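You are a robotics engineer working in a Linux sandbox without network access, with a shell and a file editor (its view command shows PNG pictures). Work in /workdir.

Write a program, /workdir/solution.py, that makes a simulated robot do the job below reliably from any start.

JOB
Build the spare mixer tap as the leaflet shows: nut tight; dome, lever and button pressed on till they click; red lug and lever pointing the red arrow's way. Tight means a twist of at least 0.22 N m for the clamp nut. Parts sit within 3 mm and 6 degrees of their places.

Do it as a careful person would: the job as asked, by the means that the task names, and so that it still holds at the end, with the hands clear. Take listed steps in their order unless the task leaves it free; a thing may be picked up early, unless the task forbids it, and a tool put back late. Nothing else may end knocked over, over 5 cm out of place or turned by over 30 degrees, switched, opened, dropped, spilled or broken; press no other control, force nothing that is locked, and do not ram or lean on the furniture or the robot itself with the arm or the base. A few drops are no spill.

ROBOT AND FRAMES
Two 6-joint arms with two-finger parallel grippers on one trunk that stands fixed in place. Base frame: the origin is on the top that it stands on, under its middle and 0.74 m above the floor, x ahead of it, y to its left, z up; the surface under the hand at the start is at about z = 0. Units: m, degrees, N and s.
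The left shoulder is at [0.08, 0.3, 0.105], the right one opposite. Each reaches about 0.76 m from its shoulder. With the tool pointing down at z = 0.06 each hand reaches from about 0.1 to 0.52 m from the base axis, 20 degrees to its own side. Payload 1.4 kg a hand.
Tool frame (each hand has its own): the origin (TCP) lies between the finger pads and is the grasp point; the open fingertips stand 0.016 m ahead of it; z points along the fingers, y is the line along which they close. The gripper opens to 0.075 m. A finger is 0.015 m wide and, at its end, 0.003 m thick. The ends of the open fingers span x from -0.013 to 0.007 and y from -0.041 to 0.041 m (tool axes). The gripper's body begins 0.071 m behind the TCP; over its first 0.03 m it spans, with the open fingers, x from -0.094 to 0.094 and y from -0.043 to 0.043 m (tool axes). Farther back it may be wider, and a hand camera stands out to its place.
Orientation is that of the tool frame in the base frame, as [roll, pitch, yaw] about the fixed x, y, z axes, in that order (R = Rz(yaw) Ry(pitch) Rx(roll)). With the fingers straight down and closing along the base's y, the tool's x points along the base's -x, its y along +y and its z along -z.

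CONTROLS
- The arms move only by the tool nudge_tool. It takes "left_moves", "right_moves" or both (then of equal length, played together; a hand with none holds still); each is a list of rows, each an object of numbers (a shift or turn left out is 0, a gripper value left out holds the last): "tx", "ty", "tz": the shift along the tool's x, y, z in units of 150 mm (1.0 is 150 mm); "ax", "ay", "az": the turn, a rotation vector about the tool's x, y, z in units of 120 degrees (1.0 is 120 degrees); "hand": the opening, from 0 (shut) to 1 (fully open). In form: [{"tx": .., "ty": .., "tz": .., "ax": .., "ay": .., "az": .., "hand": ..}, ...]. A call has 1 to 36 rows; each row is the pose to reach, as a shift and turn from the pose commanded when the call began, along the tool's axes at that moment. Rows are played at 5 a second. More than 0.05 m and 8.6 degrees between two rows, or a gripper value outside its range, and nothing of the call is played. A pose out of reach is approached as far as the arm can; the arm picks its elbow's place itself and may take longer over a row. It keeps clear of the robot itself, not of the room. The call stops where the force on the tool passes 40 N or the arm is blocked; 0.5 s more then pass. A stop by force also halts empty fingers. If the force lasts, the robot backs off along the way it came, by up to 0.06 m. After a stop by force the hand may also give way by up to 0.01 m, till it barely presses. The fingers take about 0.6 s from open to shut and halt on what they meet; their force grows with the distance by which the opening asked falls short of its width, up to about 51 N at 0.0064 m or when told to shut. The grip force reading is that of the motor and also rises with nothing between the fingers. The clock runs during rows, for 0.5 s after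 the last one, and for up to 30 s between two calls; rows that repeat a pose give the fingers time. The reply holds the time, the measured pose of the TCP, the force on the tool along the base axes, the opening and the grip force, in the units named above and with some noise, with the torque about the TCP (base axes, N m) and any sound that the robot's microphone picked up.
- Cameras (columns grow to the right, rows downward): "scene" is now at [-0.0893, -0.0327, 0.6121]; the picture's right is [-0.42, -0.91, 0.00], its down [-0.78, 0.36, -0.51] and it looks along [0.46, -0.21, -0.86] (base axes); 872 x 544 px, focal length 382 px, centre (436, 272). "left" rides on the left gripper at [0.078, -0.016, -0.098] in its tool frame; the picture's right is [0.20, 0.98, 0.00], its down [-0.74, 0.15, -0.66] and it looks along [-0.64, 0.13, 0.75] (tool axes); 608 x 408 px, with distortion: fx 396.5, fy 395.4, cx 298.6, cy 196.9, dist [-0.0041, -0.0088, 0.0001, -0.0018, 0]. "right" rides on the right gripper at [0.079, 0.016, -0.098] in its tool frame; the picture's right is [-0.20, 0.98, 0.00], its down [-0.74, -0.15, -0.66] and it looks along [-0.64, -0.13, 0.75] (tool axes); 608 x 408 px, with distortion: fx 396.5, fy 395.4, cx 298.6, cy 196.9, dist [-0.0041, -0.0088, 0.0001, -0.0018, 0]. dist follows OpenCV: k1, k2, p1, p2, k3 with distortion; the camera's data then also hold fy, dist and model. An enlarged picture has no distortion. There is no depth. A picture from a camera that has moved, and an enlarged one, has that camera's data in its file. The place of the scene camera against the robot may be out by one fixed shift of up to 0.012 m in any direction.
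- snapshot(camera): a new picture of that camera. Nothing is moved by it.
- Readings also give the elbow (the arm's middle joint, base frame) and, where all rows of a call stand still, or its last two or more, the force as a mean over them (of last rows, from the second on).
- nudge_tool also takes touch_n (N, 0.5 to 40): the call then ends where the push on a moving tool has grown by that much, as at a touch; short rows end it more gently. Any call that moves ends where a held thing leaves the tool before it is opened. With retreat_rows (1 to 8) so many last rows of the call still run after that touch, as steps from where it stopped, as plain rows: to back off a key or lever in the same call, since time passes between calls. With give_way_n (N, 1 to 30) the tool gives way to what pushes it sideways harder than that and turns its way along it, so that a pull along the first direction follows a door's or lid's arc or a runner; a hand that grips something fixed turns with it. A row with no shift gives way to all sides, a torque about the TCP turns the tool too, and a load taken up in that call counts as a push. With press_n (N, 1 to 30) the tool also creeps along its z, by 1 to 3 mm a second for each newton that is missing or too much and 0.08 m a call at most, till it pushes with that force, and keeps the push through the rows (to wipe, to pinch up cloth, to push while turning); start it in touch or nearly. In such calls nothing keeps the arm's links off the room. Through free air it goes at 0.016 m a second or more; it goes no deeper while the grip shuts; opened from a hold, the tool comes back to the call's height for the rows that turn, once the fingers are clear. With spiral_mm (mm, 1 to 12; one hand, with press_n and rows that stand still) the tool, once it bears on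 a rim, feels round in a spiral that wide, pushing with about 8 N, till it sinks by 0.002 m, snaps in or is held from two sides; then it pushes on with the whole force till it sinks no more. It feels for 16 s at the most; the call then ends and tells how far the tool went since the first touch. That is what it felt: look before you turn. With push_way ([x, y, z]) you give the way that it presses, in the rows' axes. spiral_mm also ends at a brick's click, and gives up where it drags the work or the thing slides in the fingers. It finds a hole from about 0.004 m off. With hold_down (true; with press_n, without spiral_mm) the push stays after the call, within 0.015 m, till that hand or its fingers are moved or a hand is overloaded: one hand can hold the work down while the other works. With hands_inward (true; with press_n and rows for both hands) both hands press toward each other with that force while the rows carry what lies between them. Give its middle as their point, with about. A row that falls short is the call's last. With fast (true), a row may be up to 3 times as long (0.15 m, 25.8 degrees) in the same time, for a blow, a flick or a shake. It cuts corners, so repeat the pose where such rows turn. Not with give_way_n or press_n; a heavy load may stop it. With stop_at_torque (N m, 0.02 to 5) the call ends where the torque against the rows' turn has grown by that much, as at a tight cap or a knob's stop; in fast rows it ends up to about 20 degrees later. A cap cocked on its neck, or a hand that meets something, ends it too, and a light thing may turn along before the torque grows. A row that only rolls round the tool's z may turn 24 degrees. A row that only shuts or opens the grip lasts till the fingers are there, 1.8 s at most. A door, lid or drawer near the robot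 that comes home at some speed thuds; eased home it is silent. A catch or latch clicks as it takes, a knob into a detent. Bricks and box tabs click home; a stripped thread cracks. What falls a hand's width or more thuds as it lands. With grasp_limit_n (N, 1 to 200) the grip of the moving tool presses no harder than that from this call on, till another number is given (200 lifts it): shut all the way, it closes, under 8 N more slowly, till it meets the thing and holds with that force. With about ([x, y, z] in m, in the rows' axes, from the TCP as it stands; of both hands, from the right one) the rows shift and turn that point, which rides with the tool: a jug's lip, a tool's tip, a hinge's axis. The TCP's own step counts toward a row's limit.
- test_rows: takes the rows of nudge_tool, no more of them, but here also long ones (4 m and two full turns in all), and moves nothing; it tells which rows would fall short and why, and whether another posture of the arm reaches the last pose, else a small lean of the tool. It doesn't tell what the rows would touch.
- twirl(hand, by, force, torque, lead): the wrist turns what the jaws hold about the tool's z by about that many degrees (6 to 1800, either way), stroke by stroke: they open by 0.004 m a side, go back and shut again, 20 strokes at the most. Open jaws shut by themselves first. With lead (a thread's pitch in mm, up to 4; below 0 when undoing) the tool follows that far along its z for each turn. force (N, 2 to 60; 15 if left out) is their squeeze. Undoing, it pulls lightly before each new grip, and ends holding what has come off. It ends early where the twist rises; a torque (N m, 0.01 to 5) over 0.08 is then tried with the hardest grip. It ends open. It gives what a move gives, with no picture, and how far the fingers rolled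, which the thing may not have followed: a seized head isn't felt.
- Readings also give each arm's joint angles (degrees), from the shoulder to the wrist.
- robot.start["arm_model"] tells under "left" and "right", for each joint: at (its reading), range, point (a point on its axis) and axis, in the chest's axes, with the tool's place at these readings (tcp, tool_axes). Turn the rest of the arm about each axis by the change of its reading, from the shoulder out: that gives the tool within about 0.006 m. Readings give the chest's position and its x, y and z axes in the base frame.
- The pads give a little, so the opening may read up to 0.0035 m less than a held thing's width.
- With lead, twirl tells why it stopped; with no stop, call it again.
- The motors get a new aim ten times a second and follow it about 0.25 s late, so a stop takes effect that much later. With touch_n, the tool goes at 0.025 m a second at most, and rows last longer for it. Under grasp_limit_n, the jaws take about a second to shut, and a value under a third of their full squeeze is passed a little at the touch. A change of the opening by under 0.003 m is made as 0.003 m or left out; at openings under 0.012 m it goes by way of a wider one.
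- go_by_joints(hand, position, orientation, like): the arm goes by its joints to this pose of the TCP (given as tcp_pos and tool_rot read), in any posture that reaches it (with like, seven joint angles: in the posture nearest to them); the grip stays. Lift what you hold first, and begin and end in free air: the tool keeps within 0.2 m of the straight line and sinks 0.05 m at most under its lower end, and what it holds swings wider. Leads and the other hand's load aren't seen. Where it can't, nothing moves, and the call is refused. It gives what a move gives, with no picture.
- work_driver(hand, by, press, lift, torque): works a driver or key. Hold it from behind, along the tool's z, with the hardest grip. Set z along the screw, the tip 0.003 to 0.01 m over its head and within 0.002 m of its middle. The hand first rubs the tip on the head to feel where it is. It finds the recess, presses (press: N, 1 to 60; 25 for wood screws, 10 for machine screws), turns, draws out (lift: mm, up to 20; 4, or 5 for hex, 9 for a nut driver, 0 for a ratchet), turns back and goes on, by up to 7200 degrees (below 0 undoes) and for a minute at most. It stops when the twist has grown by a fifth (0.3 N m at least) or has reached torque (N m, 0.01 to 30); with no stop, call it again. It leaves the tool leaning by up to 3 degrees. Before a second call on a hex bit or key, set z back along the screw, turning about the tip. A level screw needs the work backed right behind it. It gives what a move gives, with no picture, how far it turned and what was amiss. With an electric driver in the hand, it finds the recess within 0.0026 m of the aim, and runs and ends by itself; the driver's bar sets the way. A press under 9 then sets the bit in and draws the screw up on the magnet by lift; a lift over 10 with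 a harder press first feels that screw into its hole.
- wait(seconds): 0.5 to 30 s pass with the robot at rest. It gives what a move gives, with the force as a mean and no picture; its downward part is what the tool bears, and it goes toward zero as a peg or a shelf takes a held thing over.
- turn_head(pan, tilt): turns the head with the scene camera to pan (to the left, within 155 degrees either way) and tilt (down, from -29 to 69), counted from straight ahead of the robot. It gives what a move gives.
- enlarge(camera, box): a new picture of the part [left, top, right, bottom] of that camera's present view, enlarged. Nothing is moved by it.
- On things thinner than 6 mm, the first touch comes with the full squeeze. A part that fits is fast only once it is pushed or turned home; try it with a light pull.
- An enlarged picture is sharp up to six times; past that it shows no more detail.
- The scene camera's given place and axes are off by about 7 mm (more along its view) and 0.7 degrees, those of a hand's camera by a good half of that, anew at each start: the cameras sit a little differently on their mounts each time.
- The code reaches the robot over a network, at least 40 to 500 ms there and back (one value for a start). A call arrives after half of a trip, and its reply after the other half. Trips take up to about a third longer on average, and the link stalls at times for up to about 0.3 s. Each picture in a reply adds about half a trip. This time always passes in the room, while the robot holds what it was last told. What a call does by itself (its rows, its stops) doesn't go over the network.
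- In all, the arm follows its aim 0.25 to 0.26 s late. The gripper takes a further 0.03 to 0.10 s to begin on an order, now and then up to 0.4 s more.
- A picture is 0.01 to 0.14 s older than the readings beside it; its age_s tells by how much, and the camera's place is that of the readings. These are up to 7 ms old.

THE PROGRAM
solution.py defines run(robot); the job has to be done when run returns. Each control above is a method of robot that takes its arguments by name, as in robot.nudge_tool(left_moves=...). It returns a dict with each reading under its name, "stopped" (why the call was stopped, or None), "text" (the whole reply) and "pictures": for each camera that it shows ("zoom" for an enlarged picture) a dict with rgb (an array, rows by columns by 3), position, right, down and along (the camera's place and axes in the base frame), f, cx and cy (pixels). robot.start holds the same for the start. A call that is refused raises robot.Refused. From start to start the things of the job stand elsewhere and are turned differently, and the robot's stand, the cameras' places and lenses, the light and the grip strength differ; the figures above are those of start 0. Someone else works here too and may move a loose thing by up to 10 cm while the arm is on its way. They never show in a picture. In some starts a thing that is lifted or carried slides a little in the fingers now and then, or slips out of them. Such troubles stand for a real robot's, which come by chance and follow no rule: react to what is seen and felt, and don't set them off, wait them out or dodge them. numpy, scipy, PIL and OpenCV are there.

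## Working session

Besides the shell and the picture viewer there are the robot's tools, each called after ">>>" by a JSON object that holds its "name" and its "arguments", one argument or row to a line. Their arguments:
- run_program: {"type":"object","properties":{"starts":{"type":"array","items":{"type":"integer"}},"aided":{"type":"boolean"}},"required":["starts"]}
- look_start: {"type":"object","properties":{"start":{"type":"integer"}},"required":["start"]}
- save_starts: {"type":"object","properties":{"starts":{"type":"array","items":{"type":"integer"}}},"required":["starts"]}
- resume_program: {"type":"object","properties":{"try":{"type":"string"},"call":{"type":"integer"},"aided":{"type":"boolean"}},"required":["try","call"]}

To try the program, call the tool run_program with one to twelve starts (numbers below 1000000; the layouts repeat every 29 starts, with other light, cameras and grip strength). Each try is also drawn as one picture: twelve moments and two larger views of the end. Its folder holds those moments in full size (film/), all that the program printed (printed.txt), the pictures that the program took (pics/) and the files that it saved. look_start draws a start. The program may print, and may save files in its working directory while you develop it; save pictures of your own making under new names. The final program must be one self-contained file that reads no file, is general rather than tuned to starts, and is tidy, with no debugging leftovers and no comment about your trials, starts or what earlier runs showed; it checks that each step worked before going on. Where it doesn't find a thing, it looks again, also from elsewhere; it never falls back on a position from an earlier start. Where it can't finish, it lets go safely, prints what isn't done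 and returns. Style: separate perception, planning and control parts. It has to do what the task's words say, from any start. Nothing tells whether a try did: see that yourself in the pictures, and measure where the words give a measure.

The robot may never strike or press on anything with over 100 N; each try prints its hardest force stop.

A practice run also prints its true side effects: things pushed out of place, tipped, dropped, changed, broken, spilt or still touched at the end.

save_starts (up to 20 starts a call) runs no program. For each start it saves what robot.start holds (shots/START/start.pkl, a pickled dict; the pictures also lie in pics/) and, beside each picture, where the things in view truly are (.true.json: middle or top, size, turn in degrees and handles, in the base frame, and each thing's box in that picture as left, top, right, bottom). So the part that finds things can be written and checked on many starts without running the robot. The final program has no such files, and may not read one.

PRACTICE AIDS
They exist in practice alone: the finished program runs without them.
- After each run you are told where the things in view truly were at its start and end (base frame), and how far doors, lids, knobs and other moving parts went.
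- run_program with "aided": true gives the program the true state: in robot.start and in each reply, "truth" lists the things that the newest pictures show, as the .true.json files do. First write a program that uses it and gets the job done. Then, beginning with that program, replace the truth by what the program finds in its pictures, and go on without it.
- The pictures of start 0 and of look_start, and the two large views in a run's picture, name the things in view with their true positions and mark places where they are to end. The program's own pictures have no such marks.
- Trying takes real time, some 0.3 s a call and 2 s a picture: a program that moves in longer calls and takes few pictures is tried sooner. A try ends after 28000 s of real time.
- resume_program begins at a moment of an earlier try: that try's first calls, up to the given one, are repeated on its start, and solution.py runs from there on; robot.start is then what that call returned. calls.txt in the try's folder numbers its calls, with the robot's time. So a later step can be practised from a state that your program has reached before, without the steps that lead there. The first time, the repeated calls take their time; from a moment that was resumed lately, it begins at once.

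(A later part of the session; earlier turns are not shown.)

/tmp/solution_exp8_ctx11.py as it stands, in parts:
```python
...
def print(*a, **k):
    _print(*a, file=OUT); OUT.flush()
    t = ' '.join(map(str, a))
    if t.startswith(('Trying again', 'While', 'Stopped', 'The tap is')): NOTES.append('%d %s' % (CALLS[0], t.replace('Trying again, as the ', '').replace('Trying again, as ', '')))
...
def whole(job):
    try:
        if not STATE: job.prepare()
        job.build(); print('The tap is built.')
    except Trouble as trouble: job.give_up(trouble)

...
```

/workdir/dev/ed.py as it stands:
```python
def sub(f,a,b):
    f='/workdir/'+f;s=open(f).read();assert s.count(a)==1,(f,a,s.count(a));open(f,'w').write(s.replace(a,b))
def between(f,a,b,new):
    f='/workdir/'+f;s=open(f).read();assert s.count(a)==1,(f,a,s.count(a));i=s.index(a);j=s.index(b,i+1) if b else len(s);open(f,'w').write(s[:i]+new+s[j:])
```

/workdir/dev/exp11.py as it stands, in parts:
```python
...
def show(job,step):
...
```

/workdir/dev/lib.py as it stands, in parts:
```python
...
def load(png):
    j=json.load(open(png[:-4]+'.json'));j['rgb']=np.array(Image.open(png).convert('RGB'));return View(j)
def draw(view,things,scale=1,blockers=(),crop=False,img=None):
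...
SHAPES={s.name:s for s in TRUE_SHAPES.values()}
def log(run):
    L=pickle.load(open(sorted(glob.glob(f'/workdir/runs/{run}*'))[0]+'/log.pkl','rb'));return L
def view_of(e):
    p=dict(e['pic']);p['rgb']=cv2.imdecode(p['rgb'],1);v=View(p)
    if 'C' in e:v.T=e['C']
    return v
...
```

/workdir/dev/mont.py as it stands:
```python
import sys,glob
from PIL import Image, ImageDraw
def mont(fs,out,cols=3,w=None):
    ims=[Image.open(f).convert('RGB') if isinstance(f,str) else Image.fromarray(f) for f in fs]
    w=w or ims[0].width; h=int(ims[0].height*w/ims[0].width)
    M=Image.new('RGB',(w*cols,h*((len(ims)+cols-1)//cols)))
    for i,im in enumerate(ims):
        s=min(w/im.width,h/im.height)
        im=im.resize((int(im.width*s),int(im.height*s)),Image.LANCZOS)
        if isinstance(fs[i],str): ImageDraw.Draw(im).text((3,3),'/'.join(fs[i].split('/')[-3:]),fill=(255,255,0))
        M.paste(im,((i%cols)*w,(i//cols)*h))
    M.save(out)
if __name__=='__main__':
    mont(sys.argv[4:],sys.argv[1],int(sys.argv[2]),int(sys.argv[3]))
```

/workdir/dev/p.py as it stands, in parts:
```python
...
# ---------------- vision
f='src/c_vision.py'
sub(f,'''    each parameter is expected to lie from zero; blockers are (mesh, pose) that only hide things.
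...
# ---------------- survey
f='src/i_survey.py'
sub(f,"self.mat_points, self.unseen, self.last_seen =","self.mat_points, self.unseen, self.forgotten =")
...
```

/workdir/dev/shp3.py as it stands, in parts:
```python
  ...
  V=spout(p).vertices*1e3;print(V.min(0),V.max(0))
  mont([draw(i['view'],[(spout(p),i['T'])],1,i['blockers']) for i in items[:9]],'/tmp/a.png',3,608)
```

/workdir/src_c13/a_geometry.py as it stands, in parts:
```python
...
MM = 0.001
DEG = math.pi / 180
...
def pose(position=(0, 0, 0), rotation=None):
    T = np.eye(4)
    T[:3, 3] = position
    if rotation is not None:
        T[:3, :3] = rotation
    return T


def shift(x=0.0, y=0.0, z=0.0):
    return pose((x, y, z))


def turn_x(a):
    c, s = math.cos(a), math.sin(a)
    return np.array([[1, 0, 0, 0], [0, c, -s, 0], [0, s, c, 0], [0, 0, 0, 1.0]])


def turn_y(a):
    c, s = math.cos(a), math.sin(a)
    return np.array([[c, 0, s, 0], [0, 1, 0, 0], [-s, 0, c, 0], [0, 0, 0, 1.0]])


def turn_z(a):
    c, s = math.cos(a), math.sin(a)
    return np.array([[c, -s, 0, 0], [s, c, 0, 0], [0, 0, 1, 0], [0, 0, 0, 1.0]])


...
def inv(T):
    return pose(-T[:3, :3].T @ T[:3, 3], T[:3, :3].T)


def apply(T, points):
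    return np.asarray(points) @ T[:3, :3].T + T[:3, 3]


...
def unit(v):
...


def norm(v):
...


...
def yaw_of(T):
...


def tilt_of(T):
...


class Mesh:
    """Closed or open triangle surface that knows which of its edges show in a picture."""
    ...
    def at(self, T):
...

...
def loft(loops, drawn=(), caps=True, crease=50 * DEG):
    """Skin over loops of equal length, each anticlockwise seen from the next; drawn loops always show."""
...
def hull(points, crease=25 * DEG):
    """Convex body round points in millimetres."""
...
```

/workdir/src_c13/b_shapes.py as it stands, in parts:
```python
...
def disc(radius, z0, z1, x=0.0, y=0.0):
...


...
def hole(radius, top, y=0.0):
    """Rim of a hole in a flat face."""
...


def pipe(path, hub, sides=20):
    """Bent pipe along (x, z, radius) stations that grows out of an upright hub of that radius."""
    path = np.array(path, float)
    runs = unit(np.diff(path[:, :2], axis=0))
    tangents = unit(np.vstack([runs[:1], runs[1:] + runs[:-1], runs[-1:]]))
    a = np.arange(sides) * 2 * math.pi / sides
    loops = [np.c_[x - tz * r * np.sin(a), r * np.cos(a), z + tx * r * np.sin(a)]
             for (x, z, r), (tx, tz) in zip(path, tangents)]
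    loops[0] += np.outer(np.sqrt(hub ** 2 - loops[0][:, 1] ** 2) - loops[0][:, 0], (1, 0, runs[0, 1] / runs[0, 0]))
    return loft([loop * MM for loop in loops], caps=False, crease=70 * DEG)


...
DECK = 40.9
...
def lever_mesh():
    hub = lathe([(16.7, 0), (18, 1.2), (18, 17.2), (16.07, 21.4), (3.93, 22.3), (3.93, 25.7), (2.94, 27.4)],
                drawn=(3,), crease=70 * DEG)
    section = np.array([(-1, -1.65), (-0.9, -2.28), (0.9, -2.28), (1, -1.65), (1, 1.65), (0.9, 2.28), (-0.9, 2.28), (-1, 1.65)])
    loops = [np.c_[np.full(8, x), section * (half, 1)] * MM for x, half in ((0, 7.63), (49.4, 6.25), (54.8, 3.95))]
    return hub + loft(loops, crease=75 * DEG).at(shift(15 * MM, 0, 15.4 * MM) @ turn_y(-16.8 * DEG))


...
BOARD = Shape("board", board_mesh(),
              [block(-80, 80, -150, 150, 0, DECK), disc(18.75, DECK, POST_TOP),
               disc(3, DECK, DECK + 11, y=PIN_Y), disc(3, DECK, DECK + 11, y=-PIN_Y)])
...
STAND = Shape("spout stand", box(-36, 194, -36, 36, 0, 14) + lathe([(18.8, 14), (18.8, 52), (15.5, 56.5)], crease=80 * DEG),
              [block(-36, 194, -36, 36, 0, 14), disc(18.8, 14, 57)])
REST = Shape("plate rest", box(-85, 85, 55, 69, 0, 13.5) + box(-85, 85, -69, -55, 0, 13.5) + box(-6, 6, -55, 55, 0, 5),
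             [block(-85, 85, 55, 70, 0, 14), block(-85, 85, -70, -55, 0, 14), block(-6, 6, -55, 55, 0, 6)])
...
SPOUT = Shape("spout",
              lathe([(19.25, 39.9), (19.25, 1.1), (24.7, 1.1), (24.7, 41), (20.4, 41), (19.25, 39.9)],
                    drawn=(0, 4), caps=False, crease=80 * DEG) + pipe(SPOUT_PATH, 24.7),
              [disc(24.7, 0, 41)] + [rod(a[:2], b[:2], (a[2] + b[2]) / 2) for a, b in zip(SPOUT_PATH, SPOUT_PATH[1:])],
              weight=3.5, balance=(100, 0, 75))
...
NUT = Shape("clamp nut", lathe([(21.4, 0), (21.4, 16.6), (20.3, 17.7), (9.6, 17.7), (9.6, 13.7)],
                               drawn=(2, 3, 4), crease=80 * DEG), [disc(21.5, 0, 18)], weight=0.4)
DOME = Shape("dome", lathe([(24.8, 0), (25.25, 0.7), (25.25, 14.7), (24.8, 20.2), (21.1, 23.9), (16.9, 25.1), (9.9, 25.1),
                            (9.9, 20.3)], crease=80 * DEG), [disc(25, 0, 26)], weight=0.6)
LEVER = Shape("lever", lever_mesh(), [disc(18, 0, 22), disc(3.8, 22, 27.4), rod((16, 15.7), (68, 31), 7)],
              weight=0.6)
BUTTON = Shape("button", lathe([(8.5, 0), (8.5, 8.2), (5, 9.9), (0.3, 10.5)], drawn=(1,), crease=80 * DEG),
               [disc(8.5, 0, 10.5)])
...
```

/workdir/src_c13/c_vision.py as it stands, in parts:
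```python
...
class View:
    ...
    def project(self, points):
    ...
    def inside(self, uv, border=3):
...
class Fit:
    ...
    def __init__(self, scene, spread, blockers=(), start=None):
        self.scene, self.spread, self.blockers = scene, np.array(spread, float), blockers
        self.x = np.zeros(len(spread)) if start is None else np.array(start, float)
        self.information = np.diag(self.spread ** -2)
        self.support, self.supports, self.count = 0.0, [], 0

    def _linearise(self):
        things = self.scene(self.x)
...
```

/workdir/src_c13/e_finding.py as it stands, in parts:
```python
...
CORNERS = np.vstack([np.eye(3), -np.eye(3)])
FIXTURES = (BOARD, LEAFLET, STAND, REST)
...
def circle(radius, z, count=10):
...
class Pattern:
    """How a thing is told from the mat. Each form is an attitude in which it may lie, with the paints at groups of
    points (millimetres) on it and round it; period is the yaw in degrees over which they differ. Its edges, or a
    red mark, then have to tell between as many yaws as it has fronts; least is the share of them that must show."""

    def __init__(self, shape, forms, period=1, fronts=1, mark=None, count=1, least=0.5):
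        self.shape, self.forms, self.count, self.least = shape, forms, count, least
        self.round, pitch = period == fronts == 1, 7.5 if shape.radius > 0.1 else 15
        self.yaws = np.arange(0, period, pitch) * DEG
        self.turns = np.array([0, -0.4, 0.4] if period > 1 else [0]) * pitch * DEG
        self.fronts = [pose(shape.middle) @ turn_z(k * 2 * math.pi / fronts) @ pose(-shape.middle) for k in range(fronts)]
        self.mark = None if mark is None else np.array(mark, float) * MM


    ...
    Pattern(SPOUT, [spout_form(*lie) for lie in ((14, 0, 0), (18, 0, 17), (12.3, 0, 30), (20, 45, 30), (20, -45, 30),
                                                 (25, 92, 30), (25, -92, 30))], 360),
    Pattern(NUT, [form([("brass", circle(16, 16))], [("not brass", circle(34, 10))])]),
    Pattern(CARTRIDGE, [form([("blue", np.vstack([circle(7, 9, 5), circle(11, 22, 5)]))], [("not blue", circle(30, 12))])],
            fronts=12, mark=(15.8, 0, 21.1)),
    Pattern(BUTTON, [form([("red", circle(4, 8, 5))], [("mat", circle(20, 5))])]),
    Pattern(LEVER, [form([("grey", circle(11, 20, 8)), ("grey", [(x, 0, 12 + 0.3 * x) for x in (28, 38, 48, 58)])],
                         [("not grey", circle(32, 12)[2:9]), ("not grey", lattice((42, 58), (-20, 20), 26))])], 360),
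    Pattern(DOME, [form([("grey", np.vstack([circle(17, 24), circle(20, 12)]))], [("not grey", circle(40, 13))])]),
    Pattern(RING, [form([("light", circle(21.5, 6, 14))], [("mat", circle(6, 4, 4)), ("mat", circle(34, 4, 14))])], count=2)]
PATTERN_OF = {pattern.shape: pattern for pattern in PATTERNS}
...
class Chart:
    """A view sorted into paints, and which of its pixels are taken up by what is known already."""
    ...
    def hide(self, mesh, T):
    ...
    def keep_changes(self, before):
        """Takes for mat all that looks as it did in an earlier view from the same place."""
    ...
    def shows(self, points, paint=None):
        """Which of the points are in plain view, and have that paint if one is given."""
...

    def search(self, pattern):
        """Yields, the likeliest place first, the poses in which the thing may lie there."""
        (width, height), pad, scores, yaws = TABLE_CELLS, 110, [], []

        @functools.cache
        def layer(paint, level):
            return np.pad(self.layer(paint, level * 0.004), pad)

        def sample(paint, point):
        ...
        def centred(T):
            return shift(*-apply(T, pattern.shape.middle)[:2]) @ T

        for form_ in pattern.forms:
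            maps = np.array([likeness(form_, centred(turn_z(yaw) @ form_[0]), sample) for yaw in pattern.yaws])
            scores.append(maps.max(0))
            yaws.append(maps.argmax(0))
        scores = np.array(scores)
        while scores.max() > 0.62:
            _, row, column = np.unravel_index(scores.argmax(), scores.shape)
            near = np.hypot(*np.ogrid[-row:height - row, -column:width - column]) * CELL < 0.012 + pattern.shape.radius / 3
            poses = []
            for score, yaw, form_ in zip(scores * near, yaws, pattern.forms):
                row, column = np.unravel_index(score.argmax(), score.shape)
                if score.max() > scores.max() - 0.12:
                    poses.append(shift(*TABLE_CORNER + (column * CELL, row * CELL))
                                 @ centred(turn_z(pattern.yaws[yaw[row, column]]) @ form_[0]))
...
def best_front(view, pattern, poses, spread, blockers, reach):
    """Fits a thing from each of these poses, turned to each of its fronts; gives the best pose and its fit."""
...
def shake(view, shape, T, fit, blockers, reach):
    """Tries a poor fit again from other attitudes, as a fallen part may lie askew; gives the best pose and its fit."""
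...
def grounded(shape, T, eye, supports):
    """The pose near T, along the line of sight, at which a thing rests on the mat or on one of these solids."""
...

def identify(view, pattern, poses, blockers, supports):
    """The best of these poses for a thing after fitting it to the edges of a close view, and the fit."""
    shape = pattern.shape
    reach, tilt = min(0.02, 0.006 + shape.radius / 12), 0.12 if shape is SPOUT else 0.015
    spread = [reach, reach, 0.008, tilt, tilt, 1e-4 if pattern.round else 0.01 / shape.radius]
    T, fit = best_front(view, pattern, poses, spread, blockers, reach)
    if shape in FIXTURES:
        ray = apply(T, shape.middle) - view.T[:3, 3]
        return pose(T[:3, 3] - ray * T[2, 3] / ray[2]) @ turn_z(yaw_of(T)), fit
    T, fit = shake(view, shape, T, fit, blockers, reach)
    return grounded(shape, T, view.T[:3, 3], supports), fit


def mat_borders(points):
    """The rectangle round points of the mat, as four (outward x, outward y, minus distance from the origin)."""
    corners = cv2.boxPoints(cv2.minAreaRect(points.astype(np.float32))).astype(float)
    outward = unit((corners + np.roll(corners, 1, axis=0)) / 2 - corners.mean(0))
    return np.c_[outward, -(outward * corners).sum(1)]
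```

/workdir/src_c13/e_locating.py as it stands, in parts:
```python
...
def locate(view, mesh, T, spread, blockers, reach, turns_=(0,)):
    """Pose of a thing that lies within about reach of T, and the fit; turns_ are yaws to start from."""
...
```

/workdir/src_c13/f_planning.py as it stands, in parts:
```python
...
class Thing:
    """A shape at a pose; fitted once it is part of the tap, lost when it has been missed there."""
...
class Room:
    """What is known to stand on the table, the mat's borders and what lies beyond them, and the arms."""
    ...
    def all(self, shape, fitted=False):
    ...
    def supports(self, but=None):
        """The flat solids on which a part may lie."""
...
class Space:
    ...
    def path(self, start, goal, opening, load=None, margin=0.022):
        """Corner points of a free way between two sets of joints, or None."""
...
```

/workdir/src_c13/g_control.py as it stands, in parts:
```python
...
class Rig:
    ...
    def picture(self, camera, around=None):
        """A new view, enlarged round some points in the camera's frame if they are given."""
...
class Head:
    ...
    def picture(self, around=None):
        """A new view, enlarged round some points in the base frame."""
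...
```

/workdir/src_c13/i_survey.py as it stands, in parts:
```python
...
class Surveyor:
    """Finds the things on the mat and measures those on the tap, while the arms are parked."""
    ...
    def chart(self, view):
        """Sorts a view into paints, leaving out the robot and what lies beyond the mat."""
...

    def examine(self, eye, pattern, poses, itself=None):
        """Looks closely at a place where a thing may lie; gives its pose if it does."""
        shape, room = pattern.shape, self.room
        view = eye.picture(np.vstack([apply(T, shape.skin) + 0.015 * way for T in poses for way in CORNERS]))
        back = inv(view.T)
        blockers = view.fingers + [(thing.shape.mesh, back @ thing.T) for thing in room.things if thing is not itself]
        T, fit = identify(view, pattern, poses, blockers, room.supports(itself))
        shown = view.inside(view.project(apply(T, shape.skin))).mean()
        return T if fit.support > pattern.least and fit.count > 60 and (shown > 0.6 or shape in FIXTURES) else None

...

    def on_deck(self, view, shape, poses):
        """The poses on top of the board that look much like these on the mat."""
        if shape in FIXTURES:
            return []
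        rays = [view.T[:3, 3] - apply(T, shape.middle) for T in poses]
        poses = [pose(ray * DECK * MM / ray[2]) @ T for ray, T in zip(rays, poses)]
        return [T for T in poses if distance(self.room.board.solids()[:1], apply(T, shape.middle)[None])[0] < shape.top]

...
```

>>> {"name": "run_program", "arguments": {
  "starts": [0],
  "aided": true
}}

```text
start 0: the program ran to its end; ended at 509 s after 489 calls; force stops 0; side effects: none; picture: runs/026_start0/film.png
truly, at the start (base frame, m): mixer tap body middle [0.318, -0.182, 0.064], turned -88.0 degrees; deck gasket middle [0.238, 0.066, 0.016], turned -3.0 degrees; deck plate middle [0.242, 0.158, 0.02], turned -3.0 degrees; swivel spout middle [0.42, -0.645, 0.023], turned 26.0 degrees; bearing ring middle [0.244, -0.691, 0.004], turned -87.0 degrees; tap cartridge middle [0.639, -0.425, 0.026], turned -30.0 degrees; clamp nut middle [0.324, -0.392, 0.009], turned 35.0 degrees; dome cover middle [0.253, -0.532, 0.013], turned -77.0 degrees; steel lever middle [0.117, -0.549, 0.017], turned -99.0 degrees; lever button middle [0.159, -0.207, 0.005], turned -44.0 degrees; spout stand middle [0.453, -0.495, 0.029], turned -90.0 degrees; leaflet middle [0.539, -0.115, 0.133], turned -94.0 degrees; plate rest middle [0.24, 0.112, 0.007], turned -93.0 degrees
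truly, at the end (base frame, m): mixer tap body middle [0.318, -0.182, 0.064], turned -88.0 degrees; deck gasket middle [0.238, 0.066, 0.016], turned -3.0 degrees; deck plate middle [0.147, -0.587, 0.006], turned -90.0 degrees; bearing ring middle [0.134, -0.377, 0.004], turned -10.0 degrees; swivel spout middle [0.42, -0.645, 0.023], turned 26.0 degrees; bearing ring middle [0.244, -0.691, 0.004], turned -87.0 degrees; tap cartridge middle [0.114, -0.034, 0.026], turned 1.0 degrees; clamp nut middle [0.149, -0.1, 0.009], turned 126.0 degrees; dome cover middle [0.186, -0.029, 0.013], turned -16.0 degrees; steel lever middle [0.3, -0.435, 0.017], turned -120.0 degrees
done 0
```

```bash
cd /workdir/dev; cat > hp1.py <<'EOF'
from lib import *
import re,collections
out=pickle.load(open('../runs/026_start0/probes.pkl','rb'))
print(len(out)); 
c=collections.Counter(re.sub(r'[\d.]+','N',o[3])[:160] for o in out)
for k,v in c.most_common(8): print(v,repr(k))
L=pickle.load(open('../runs/026_start0/log.pkl','rb')); R=pickle.load(open('../runs/026_start0/shows.pkl','rb'))
ims=[]
for name,n,P,T,op in R:
    e=[e for e in L if e['n']==n][0]; im=cv2.imdecode(e['pic']['rgb'],1); h,w=im.shape[:2]
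    ims.append(cv2.resize(im[:,(w-h)//2:(w+h)//2],(330,330),interpolation=cv2.INTER_AREA))
while len(ims)%4: ims.append(ims[0]*0)
Image.fromarray(np.vstack([np.hstack(ims[i:i+4]) for i in range(0,len(ims),4)])).save('/tmp/a.png')
EOF
python hp1.py; grep -c . ../runs/026_start0/out.txt; grep "^show\|refused" ../runs/026_start0/out.txt | head -16
```

```text
260
260 'every row is in reach'
175
show button 15.169262727900481 65.64172822939234
show button 6.9213122249436845 62.62693335242189
show cartridge 17.19014815977866 74.08730959273126
show cartridge 7.889568299932309 65.39472813506492
show clamp nut 16.40464001232159 70.87305260497845
show clamp nut 8.419398991670821 68.9774708017428
show dome 15.675617124798023 67.65827362181658
show dome 8.410198969986688 68.9774708017428
show lever 14.772456537569665 63.933289225906755
show lever 6.666153581821545 61.63569066177568
show deck plate 13.85952619195083 59.412663844787524
show deck plate 6.238526874678125 56.67303736735839
```

View /tmp/a.png

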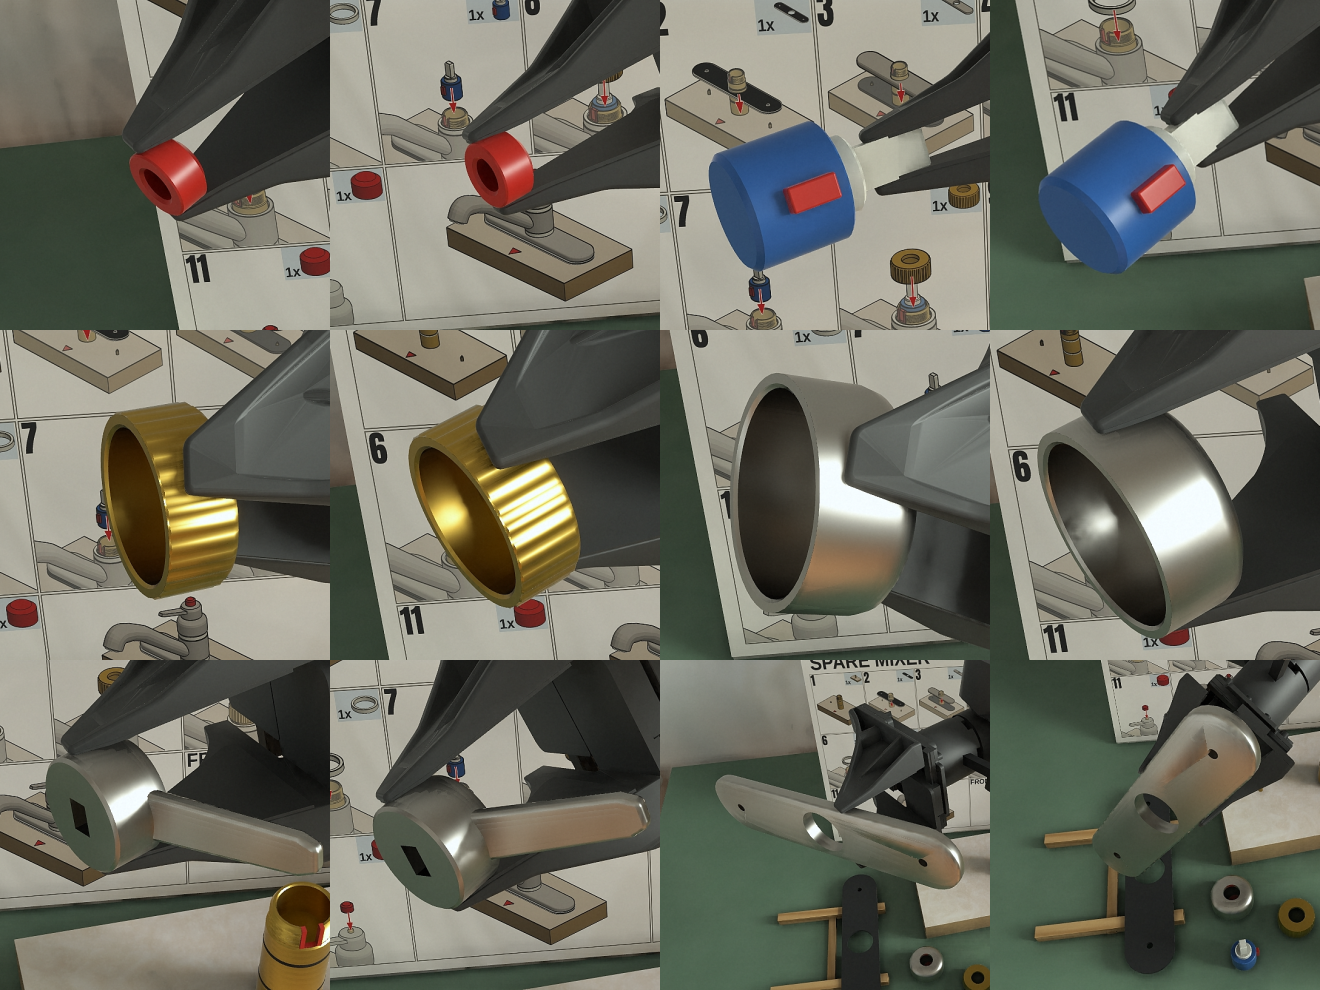

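```bash
cd /workdir; sed -n 100,197p src/a_geometry.py; grep -n "hull(" src/*.py | head; sed -n 60,200p dev/lib.py | grep -n "^def " 
```

```text
def tilt_of(T):
    return math.acos(min(1.0, max(-1.0, T[2, 2])))


class Mesh:
    """Closed or open triangle surface that knows which of its edges show in a picture."""

    def __init__(self, vertices, faces, lines=(), crease=50 * DEG):
        self.vertices, self.faces = np.array(vertices, float), np.array(faces, int).reshape(-1, 3)
        a, b, c = self.vertices[self.faces].transpose(1, 0, 2)
        self.normals = unit(np.cross(b - a, c - a))
        owners = {}
        for k, face in enumerate(self.faces.tolist()):
            for i in range(3):
                owners.setdefault(tuple(sorted((face[i], face[i - 1]))), []).append(k)
        self.edges = np.array(list(owners), int).reshape(-1, 2)
        self.sides = np.array([(o[0], o[-1]) for o in owners.values()], int).reshape(-1, 2)
        bend = (self.normals[self.sides[:, 0]] * self.normals[self.sides[:, 1]]).sum(1)
        drawn = {tuple(sorted(line)) for line in lines}
        self.sharp = (bend < math.cos(crease)) | np.array([e in drawn for e in owners])

    def __add__(self, other):
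        both = object.__new__(Mesh)
        count = len(self.vertices)
        both.vertices = np.vstack([self.vertices, other.vertices])
        both.faces = np.vstack([self.faces, other.faces + count])
        both.normals = np.vstack([self.normals, other.normals])
        both.edges = np.vstack([self.edges, other.edges + count])
        both.sides = np.vstack([self.sides, other.sides + len(self.faces)])
        both.sharp = np.r_[self.sharp, other.sharp]
        return both

    def at(self, T):
        placed = object.__new__(Mesh)
        placed.__dict__.update(self.__dict__, vertices=apply(T, self.vertices), normals=self.normals @ T[:3, :3].T)
        return placed

    def facing(self, eye):
        return ((eye - self.vertices[self.faces[:, 0]]) * self.normals).sum(1) > 0

    def outline(self, eye):
        """Vertex pairs of the creases and contours that face the eye."""
        front = self.facing(eye)[self.sides]
        return self.edges[(front[:, 0] != front[:, 1]) | (self.sharp & front.any(1))]

    def hides(self, eye, points, gap=0.8 * MM):
        """Which of the points lie behind this surface, seen from the eye."""
        a, b, c = (self.vertices[self.faces[self.facing(eye)]] - eye).transpose(1, 0, 2)
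        rays = points - eye
        volume = (a * np.cross(b, c)).sum(1)
        u, v, w = (rays.astype(np.float32) @ (np.cross(p, q) / volume[:, None]).T.astype(np.float32)
                   for p, q in ((b, c), (c, a), (a, b)))
        beyond = 1 + gap / np.linalg.norm(rays, axis=1, keepdims=True)
        return ((u > 1e-5) & (v > 1e-5) & (w > 1e-5) & (u + v + w > beyond)).any(1)


def loft(loops, drawn=(), caps=True, crease=50 * DEG):
    """Skin over loops of equal length, each anticlockwise seen from the next; drawn loops always show."""
    count = len(loops[0])
    faces = []
    for base in range(0, count * (len(loops) - 1), count):
        for i in range(count):
            j = (i + 1) % count
            faces += [(base + i, base + j, base + count + j), (base + i, base + count + j, base + count + i)]
    if caps:
        last = count * (len(loops) - 1)
        for i in range(1, count - 1):
            faces += [(0, i + 1, i), (last, last + i, last + i + 1)]
    lines = [(k * count + i, k * count + (i + 1) % count) for k in drawn for i in range(count)]
    return Mesh(np.vstack(loops), faces, lines, crease)


def lathe(profile, drawn=(), caps=True, sides=40, crease=50 * DEG):
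    """Turned body from (radius, height) pairs in millimetres, outside upward and inside downward."""
    a = np.arange(sides) * 2 * math.pi / sides
    grow = MM * (1 + (math.pi / sides) ** 2 / 3)
    return loft([np.c_[r * grow * np.cos(a), r * grow * np.sin(a), np.full(sides, z * MM)] for r, z in profile],
                drawn, caps, crease)


def prism(outline, low, high):
    """Upright prism over a convex anticlockwise outline, in millimetres."""
    return loft([np.c_[outline, np.full(len(outline), z)] * MM for z in (low, high)])


def box(x0, x1, y0, y1, z0, z1):
    return prism([(x0, y0), (x1, y0), (x1, y1), (x0, y1)], z0, z1)


def hull(points, crease=25 * DEG):
    """Convex body round points in millimetres."""
    points = np.array(points, float) * MM
    body = ConvexHull(points)
    faces = body.simplices.copy()
    a, b, c = points[faces].transpose(1, 0, 2)
    flipped = (np.cross(b - a, c - a) * body.equations[:, :3]).sum(1) < 0
    faces[flipped] = faces[flipped, ::-1]
    return Mesh(points, faces, crease=crease)
src/a_geometry.py:189:def hull(points, crease=25 * DEG):
1:def rectify(view,T,x0,x1,y0,y1,px=4,grid=10,gain=1):
17:def thing_of(t):
29:def layout(st):
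37:def log(run):
39:def view_of(e):
43:def track(L,side,start):
53:def scatter(sets,out,cols=3,size=420):
63:def jr(r,side):
66:def items_from(run,name,ns,mesh,reach=.012,tilt=.006,yaw=.03):
76:def room_of(path):
82:def start_of(n): return pickle.load(open(f'/workdir/shots/{n}/start.pkl','rb'))
```

```bash
cd /workdir/dev; cat > lie1.py <<'EOF'
from lib import *
from scipy.spatial import ConvexHull
for sh,c in ((LEVER,(5.4,0,12.7)),(LEVER,(9,0,13.5)),(SPOUT,(100,0,75)),(SPOUT,(85,0,65)),(BUTTON,(0,0,5)),(DOME,(0,0,15))):
    c=np.array(c)*MM; V=sh.mesh.vertices-c; V=V[ConvexHull(V).vertices]
    rng=np.random.default_rng(0); U=unit(rng.normal(size=(600,3)))
    for s in np.r_[np.full(300,.03),np.full(60,.005)]:
        C=unit(U[:,None]+s*rng.normal(size=(600,8,3))); C[:,0]=U
        U=C[np.arange(600),(-(C@V.T).min(2)).argmin(1)]
    out=[]
    for u in U:
        if sh in (BUTTON,DOME): u=np.array([math.hypot(u[0],u[1]),0,u[2]])
        for o in out:
            if o[0]@u>.985: o[1]+=1;break
        else: out.append([u,1])
    print(sh.name,[(round(math.acos(u[2])/DEG),round(math.atan2(u[1],u[0])/DEG),n) for u,n in sorted(out,key=lambda o:-o[1]) if n>3])
for r in ('025_start0','025_start1'):
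    for d in pickle.load(open(f'../runs/{r}/drops.pkl','rb')):
        t=d['truth']; print(r[-1],d['shape'],d['before'],d['after'],d['zoom'],d.get('side_look'),t and (t['centre'],t['tilt'],t['foot_top_z']))
EOF
python lie1.py; sed -n 96,103p lib.py; sed -n 135,142p lib.py; cat fake.py | head -50
```

```text
lever [(0, -140, 202), (90, 101, 90), (90, -101, 84), (156, 78, 83), (155, -78, 67), (175, -1, 34), (115, 95, 22), (115, -95, 16)]
lever [(0, -143, 204), (90, 101, 87), (155, 78, 84), (90, -101, 79), (156, -78, 65), (175, 0, 37), (115, -95, 22), (115, 95, 22)]
spout [(90, 92, 200), (90, -92, 160), (31, -180, 135), (152, 20, 32), (152, -20, 31), (131, 68, 10), (130, -69, 10), (144, 50, 7), (106, -85, 5), (144, -50, 5)]
spout [(90, 92, 205), (90, -92, 166), (31, -180, 150), (152, -20, 32), (152, 20, 30), (144, 50, 6), (144, -50, 4)]
button [(90, 0, 250), (173, 0, 203), (0, 0, 147)]
dome [(180, 0, 247), (95, 0, 200), (0, 0, 153)]
0 button 67 79 80 None ([0.228, -0.173, 0.005], 180, [0.0, 0.011])
0 cartridge 81 116 117 None ([0.363, -0.364, 0.013], 90, [-0.008, 0.034])
0 lever 118 130 131 None ([0.221, -0.363, 0.014], 90, [-0.011, 0.039])
0 clamp nut 132 143 144 None ([0.325, -0.355, 0.009], 0, [0.0, 0.018])
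0 dome 148 161 162 None ([0.303, -0.438, 0.013], 0, [0.0, 0.026])
0 dome 163 174 175 None ([0.381, -0.285, 0.054], 0, [0.041, 0.067])
0 bearing ring 176 189 190 None ([0.342, -0.322, 0.045], 180, [0.041, 0.049])
0 spout 191 207 208 None ([0.463, -0.571, 0.026], 75, [-0.033, 0.086])
1 button 54 65 66 None ([0.424, 0.29, 0.005], 0, [0.0, 0.011])
1 cartridge 76 89 90 None ([0.084, -0.127, 0.015], 90, [-0.005, 0.036])
1 lever 91 104 105 None ([0.221, -0.035, 0.013], 155, [-0.014, 0.041])
1 clamp nut 106 117 118 None ([0.23, 0.092, 0.009], 0, [0.0, 0.018])
1 clamp nut 119 130 131 None ([0.196, 0.09, 0.009], 0, [0.0, 0.018])
1 clamp nut 132 144 145 None ([0.3, 0.15, 0.05], 0, [0.041, 0.059])
1 bearing ring 163 176 177 None ([0.346, 0.057, 0.004], 0, [0.0, 0.008])
1 bearing ring 178 189 190 None ([0.375, 0.022, 0.004], 0, [0.0, 0.008])
1 bearing ring 191 202 203 None ([0.393, 0.095, 0.045], 0, [0.041, 0.049])
1 spout 204 218 219 None ([0.513, -0.124, 0.026], 74, [-0.036, 0.088])
def log(run):
    L=pickle.load(open(sorted(glob.glob(f'/workdir/runs/{run}*'))[0]+'/log.pkl','rb'));return L
def view_of(e):
    p=dict(e['pic']);p['rgb']=cv2.imdecode(p['rgb'],1);v=View(p)
    if 'C' in e:v.T=e['C']
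    return v
def track(L,side,start):
    """per nudge: commanded joints of all rows, measured joints after"""
def room_of(path):
    st=pickle.load(open(glob.glob('/workdir/runs/'+path)[0],'rb'));room=Room()
    room.things=[Thing(SHAPES[n],T,f) for n,T,f in st['world']['things']];room.walls,room.mat,room.board=st['walls'],st['mat'],room.all(BOARD,True)[0]
    for s,(h,a) in st['hands'].items():
        room.arms[s]=object.__new__(ArmModel);room.arms[s].__dict__.update(a)
    return room,st
def start_of(n): return pickle.load(open(f'/workdir/shots/{n}/start.pkl','rb'))
from lib import *
class FakeRig:
    def __init__(self,s):
        self.d=pickle.load(open(f'/workdir/dev/set/{s}.pkl','rb'));self.s=s;self.big={};self.at=(-10,57);self.count=0
        self.truth=[thing_of(t) for t in self.d['truth']];e=self.d['views'][self.at];self.lenses={'scene':View(dict(e['j'],rgb=e['whole']))}
    def call(self,name,**a):
        if name=='turn_head':
            self.at=min(self.d['views'],key=lambda k:abs(k[0]-a['pan'])*(1 if k[0]==-10 else .3 if abs(a['pan']+10)>5 else 9));return
        e=self.d['views'][self.at];j=e['j'];self.count+=1
        if name=='snapshot':return dict(pictures=dict(scene=dict(j,rgb=e['whole'])))
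        if self.at not in self.big:self.big[self.at]=cv2.imread(f'/workdir/dev/set/{self.s}_{self.at[0]}.jpg')[:,:,::-1]
        l,t,r,b=a['box'];n=e['n'];k=872/(r-l);c=self.big[self.at][t*n:b*n,l*n:r*n]
        im=cv2.resize(c,(872,round((b-t)*k)),interpolation=cv2.INTER_AREA if k<n else cv2.INTER_CUBIC)
        return dict(pictures=dict(zoom=dict(j,rgb=im,f=j['f']*k,fy=j['f']*im.shape[0]/(b-t),cx=(j['cx']-l)*k,cy=(j['cy']-t)*im.shape[0]/(b-t))))
    picture=Rig.picture
def true_head(s):
    rig=FakeRig(s);h=Head(rig);board=[t for t in rig.truth if t.shape is BOARD][0]
    for rough in (True,False):
        v=h.picture(apply(board.T,BOARD.skin));seen,fit=sight_board(v,board,[],rough);h.errors[h.angles]=inv(v.told)@board.T@inv(seen)
    return rig,h
```

```bash
cd /workdir; cat > /tmp/e1.py <<'EOF'
import sys; sys.path.insert(0,'dev')
from ed import *
f='src/a_geometry.py'
s=open(f).read(); s=s[:s.index('\n\ndef hull(')]; open(f,'w').write(s.rstrip('\n')+'\n')
f='src/b_shapes.py'
sub(f,'''def pipe(path''','''def bore(radius):
    """Rim of a hole in the underside."""
    return hole(radius, 0).at(turn_x(math.pi))


def pipe(path''')
sub(f,'''    return hub + loft(loops, crease=75 * DEG).at(shift(15 * MM, 0, 15.4 * MM) @ turn_y(-16.8 * DEG))''',
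'''    socket = Mesh(np.array([(-3.6, -5.2, -0.05), (-3.6, 5.2, -0.05), (3.6, 5.2, -0.05), (3.6, -5.2, -0.05)]) * MM,
                  [(0, 1, 2), (0, 2, 3)], [(0, 1), (1, 2), (2, 3), (0, 3)])
    return hub + socket + loft(loops, crease=75 * DEG).at(shift(15 * MM, 0, 15.4 * MM) @ turn_y(-16.8 * DEG))''')
sub(f,'''drawn=(2, 3, 4), crease=80 * DEG), [disc(21.5, 0, 18)], weight=0.4)''','''drawn=(2, 3, 4), crease=80 * DEG) + bore(18.5), [disc(21.5, 0, 18)], weight=0.4)''')
sub(f,'''(9.9, 20.3)], crease=80 * DEG), [disc''','''(9.9, 20.3)], crease=80 * DEG) + bore(22.3), [disc''')
sub(f,'''(0.3, 10.5)], drawn=(1,), crease=80 * DEG),''','''(0.3, 10.5)], drawn=(1,), crease=80 * DEG) + bore(4.05),''')
f='src/e_finding.py'
sub(f,'''must show."""

    def __init__(self, shape, forms, period=1, fronts=1, mark=None, count=1, least=0.5):
        self.shape, self.forms, self.count, self.least = shape, forms, count, least
''','''must show.
    After a fall it may also lie with one of its ups on top: directions in its frame as (tilt, heading) in degrees."""

    def __init__(self, shape, forms, period=1, fronts=1, mark=None, count=1, least=0.5, ups=()):
        self.shape, self.forms, self.count, self.least = shape, forms, count, least
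        self.upsets = [turn_z(yaw * DEG) @ turn_y(-tilt * DEG) @ turn_z(-heading * DEG) for tilt, heading in ups
                       for yaw in range(0, 360 if tilt < 180 else 1, 30 if shape.radius < 0.04 else 15)]
''')
sub(f,'''(25, 92, 30), (25, -92, 30))], 360),''','''(25, 92, 30), (25, -92, 30))], 360, ups=((90, 92), (90, -92), (152, 0))),''')
sub(f,'''[("not brass", circle(34, 10))])]),''','''[("not brass", circle(34, 10))])], ups=((90, 0), (180, 0))),''')
sub(f,'''mark=(15.8, 0, 21.1)),''','''mark=(15.8, 0, 21.1), ups=((90, 0), (90, 90), (90, -90))),''')
sub(f,'''[("mat", circle(20, 5))])]),''','''[("mat", circle(20, 5))])], ups=((90, 0), (180, 0))),''')
sub(f,'''(-20, 20), 26))])], 360),''','''(-20, 20), 26))])], 360,
            ups=((90, 101), (90, -101), (115, 95), (115, -95), (156, 78), (156, -78), (175, 0))),''')
sub(f,'''[("not grey", circle(40, 13))])]),''','''[("not grey", circle(40, 13))])],
            ups=((93, 0), (180, 0))),''')
sub(f,'''    def search(self, pattern):''','''    def search(self, pattern, least):''')
sub(f,'''while scores.max() > 0.62:''','''while scores.max() > least:''')
between(f,'def identify(','def mat_borders','''def best_upset(view, pattern, poses, blockers, reach):
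    """Fits a part that has tumbled near one of these poses; gives the best pose and its fit."""
    shape, middle = pattern.shape, pose(pattern.shape.middle)
    mesh, spread = shape.mesh.at(inv(middle)), [reach, reach, 0.008, 0.05, 0.05, 0.2]
    places = {T[2, 3] > DECK * MM - 0.005: pose(apply(T, shape.middle)) for T in reversed(poses)}.values()
    T, fit = max((locate(view, mesh, place @ upset, spread, blockers, reach) for place in places for upset in pattern.upsets),
                 key=lambda found: found[1].merit())
    if pattern.mark is None:
        return T @ inv(middle), fit
    return best_front(view, pattern, [T @ inv(middle)], [0.002] * 3 + [0.1] * 3, blockers, 0.003)


def identify(view, pattern, poses, blockers, supports, fallen):
    """The best of these poses for a thing after fitting it to the edges of a close view, and the fit. A part that may
    have fallen is tried in all the ways in which it can lie."""
    shape = pattern.shape
    reach, tilt = min(0.02, 0.006 + shape.radius / 12), 0.12 if shape is SPOUT else 0.015
    spread = [reach, reach, 0.008, tilt, tilt, 1e-4 if pattern.round else 0.01 / shape.radius]
    T, fit = best_front(view, pattern, poses, spread, blockers, reach)
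    if shape in FIXTURES:
        ray = apply(T, shape.middle) - view.T[:3, 3]
        return pose(T[:3, 3] - ray * T[2, 3] / ray[2]) @ turn_z(yaw_of(T)), fit
    if fallen and pattern.upsets:
        other, trial = best_upset(view, pattern, poses, blockers, 0.008 + shape.radius / 4)
        if trial.merit() > 1.04 * fit.merit() and trial.support > 0.5:
            T, fit = other, trial
    if fallen or shape is SPOUT:
        T, fit = shake(view, shape, T, fit, blockers, reach)
    return grounded(shape, T, view.T[:3, 3], supports), fit


''')
f='src/c_vision.py'
sub(f,'''        self.support, self.supports, self.count = 0.0, [], 0

''','''        self.support, self.supports, self.count, self.traces = 0.0, [], 0, []

    def merit(self):
        """The length of outline that was found, weighed by its share of the whole."""
        return self.count * self.support * max((trace.spacing for trace in self.traces), default=0.0)

''')
f='src/i_survey.py'
between(f,'    def examine(','    def on_deck','''    def may_have_fallen(self, shape):
        return shape not in FIXTURES and any(thing.shape is shape for thing in self.forgotten)

    def examine(self, eye, pattern, poses, itself=None):
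        """Looks closely at a place where a thing may lie; gives its pose if it does."""
        shape, room = pattern.shape, self.room
        fallen, others = self.may_have_fallen(shape), [thing for thing in room.things if thing is not itself]
        view = eye.picture(np.vstack([apply(T, shape.skin) + (0.03 if fallen else 0.015) * way
                                      for T in poses for way in CORNERS]))
        blockers = view.fingers + [(thing.shape.mesh, inv(view.T) @ thing.T) for thing in others]
        T, fit = identify(view, pattern, poses, blockers, room.supports(itself), fallen)
        points = apply(T, shape.mesh.vertices)
        plausible = shape in FIXTURES or (
                view.inside(view.project(points)).mean() > 0.6 and points[:, 2].min() > -0.005
                and all(norm(thing.middle() - apply(T, shape.middle)) > 0.014 or thing.fitted
                        for thing in others if thing.shape not in FIXTURES))
        return T if fit.support > pattern.least and fit.count > 60 and plausible else None

    def search(self, eye, chart, pattern):
        """Yields the poses of such things that a chart shows."""
        places = chart.search(pattern, 0.5 if self.may_have_fallen(pattern.shape) else 0.62)
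        for (poses, _), _ in zip(places, range(3 + pattern.count)):
            T = self.examine(eye, pattern, poses + self.on_deck(chart.view, pattern.shape, poses))
            if T is not None:
                yield T

''')
EOF
python /tmp/e1.py; grep -n "ConvexHull" src/*.py
cat > dev/fa1.py <<'EOF'
from lib import *
ims=[]
for r in sys.argv[1:]:
    L={e['n']:e for e in log(r)}
    for d in pickle.load(open(f'../runs/{r}/drops.pkl','rb')):
        t=d['truth']
        if not t: continue
        sh=SHAPES[d['shape']]; pat=PATTERN_OF[sh]; e=L[d.get('side_look',d['after'])]; c=apply(d['X'],np.array(t['centre']))
        room=Room(); room.things=[Thing(SHAPES[n],T,f) for n,T,f in e['world']['things']]; room.board=room.all(BOARD,True)[0]
        out=[]; best=None
        for changes in (0,1):
            ch=Chart(view_of(e))
            if changes: ch.keep_changes(view_of(L[d['before']]))
            else:
                for th in room.things:
                    if th.shape not in (STAND,REST): ch.hide(th.shape.mesh,th.T)
            k=None
            for i,(poses,s) in zip(range(6),ch.search(pat,.4)):
                eye=ch.view.T[:3,3]; m=apply(poses[0],sh.middle)
                if norm(np.cross(unit(m-eye),c-eye))<.012+sh.radius/2: k=(i,round(float(s),2)); best=best if best and best[1]>=s else (poses,s); break
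            out.append(k)
        if best is None: print(r[-2:],sh.name,t['tilt'],out,'NOT FOUND'); continue
        class S: pass
        sv=S(); sv.room=room; poses=best[0]+Surveyor.on_deck(sv,ch.view,sh,best[0])
        v=view_of(L[d['zoom']]); bl=[(th.shape.mesh,inv(v.T)@th.T) for th in room.things]
        t0=time.time(); T,fit=identify(v,pat,poses,bl,room.supports(),True)
        print(r[-2:],sh.name,t['tilt'],out,'-> tilt %.0f sup %.2f n %d'%(tilt_of(T)/DEG,fit.support,fit.count),'err',((apply(T,sh.middle)-c)*1e3).round(1),'%.0fs'%(time.time()-t0))
        im=draw(v,[(sh.mesh,inv(v.T)@T)],blockers=bl); h,w=im.shape[:2]; ims.append(cv2.resize(im[:,(w-h)//2:(w+h)//2],(260,260),interpolation=cv2.INTER_AREA))
while len(ims)%6: ims.append(ims[0]*0)
Image.fromarray(np.vstack([np.hstack(ims[i:i+6]) for i in range(0,len(ims),6)])).save('/tmp/a.png')
EOF
cd dev; python fa1.py 025_start0 025_start1
```

```text
src/a_geometry.py:7:from scipy.spatial import ConvexHull
t0 button 180 [(0, 0.94), (0, 1.01)] -> tilt 179 sup 0.89 n 212 err [0.3 0.9 0.2] 1s
t0 cartridge 90 [(0, 0.96), (0, 1.02)] -> tilt 0 sup 0.26 n 78 err [ -3.3 -13.7  12.8] 9s
t0 lever 90 [(0, 0.88), (0, 0.91)] -> tilt 90 sup 0.92 n 344 err [-1.1  0.5  0.2] 14s
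t0 clamp nut 0 [(0, 0.77), (0, 0.84)] -> tilt 0 sup 0.89 n 237 err [-0.4 -0.3  0. ] 2s
t0 dome 0 [(0, 0.92), (0, 0.92)] -> tilt 0 sup 0.85 n 307 err [-0.7 -0.  -0.6] 1s
t0 dome 0 [None, (1, 0.76)] -> tilt 179 sup 0.57 n 195 err [-5.1  3.1  0.8] 3s
t0 bearing ring 180 [None, (0, 0.59)] -> tilt 0 sup 0.86 n 347 err [-0.3 -0.3 -0.3] 0s
t0 spout 75 [(0, 0.88), (0, 0.85)] -> tilt 76 sup 0.76 n 222 err [-0.1 -0.5 -0.2] 12s
t1 button 0 [None, None] NOT FOUND
t1 cartridge 90 [(0, 0.98), (0, 1.02)] -> tilt 0 sup 0.25 n 82 err [ 0.2 14.7 10.9] 10s
t1 lever 155 [(0, 0.99), (0, 1.0)] -> tilt 156 sup 0.92 n 311 err [-0.7  0.5  2.3] 13s
t1 clamp nut 0 [(0, 1.02), (0, 1.02)] -> tilt 0 sup 0.84 n 321 err [ 0.2  0.  -0.2] 1s
t1 clamp nut 0 [(0, 1.02), (0, 1.02)] -> tilt 0 sup 0.81 n 309 err [-0.   0.2 -0.1] 1s
t1 clamp nut 0 [None, (0, 1.02)] -> tilt 0 sup 0.85 n 322 err [ 0.2  0.3 -0.2] 1s
t1 bearing ring 0 [(0, 0.95), (0, 0.97)] -> tilt 0 sup 0.90 n 367 err [-0.3 -0.   0.3] 0s
t1 bearing ring 0 [(0, 0.98), (0, 0.99)] -> tilt 0 sup 0.88 n 358 err [-0.2 -0.2  0.2] 0s
t1 bearing ring 0 [(5, 0.61), (0, 0.72)] -> tilt 0 sup 0.87 n 355 err [ 0.5 -0.  -0.2] 0s
t1 spout 74 [(0, 0.97), (0, 0.96)] -> tilt 74 sup 0.76 n 240 err [-0.7 -1.   1.3] 11s
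```

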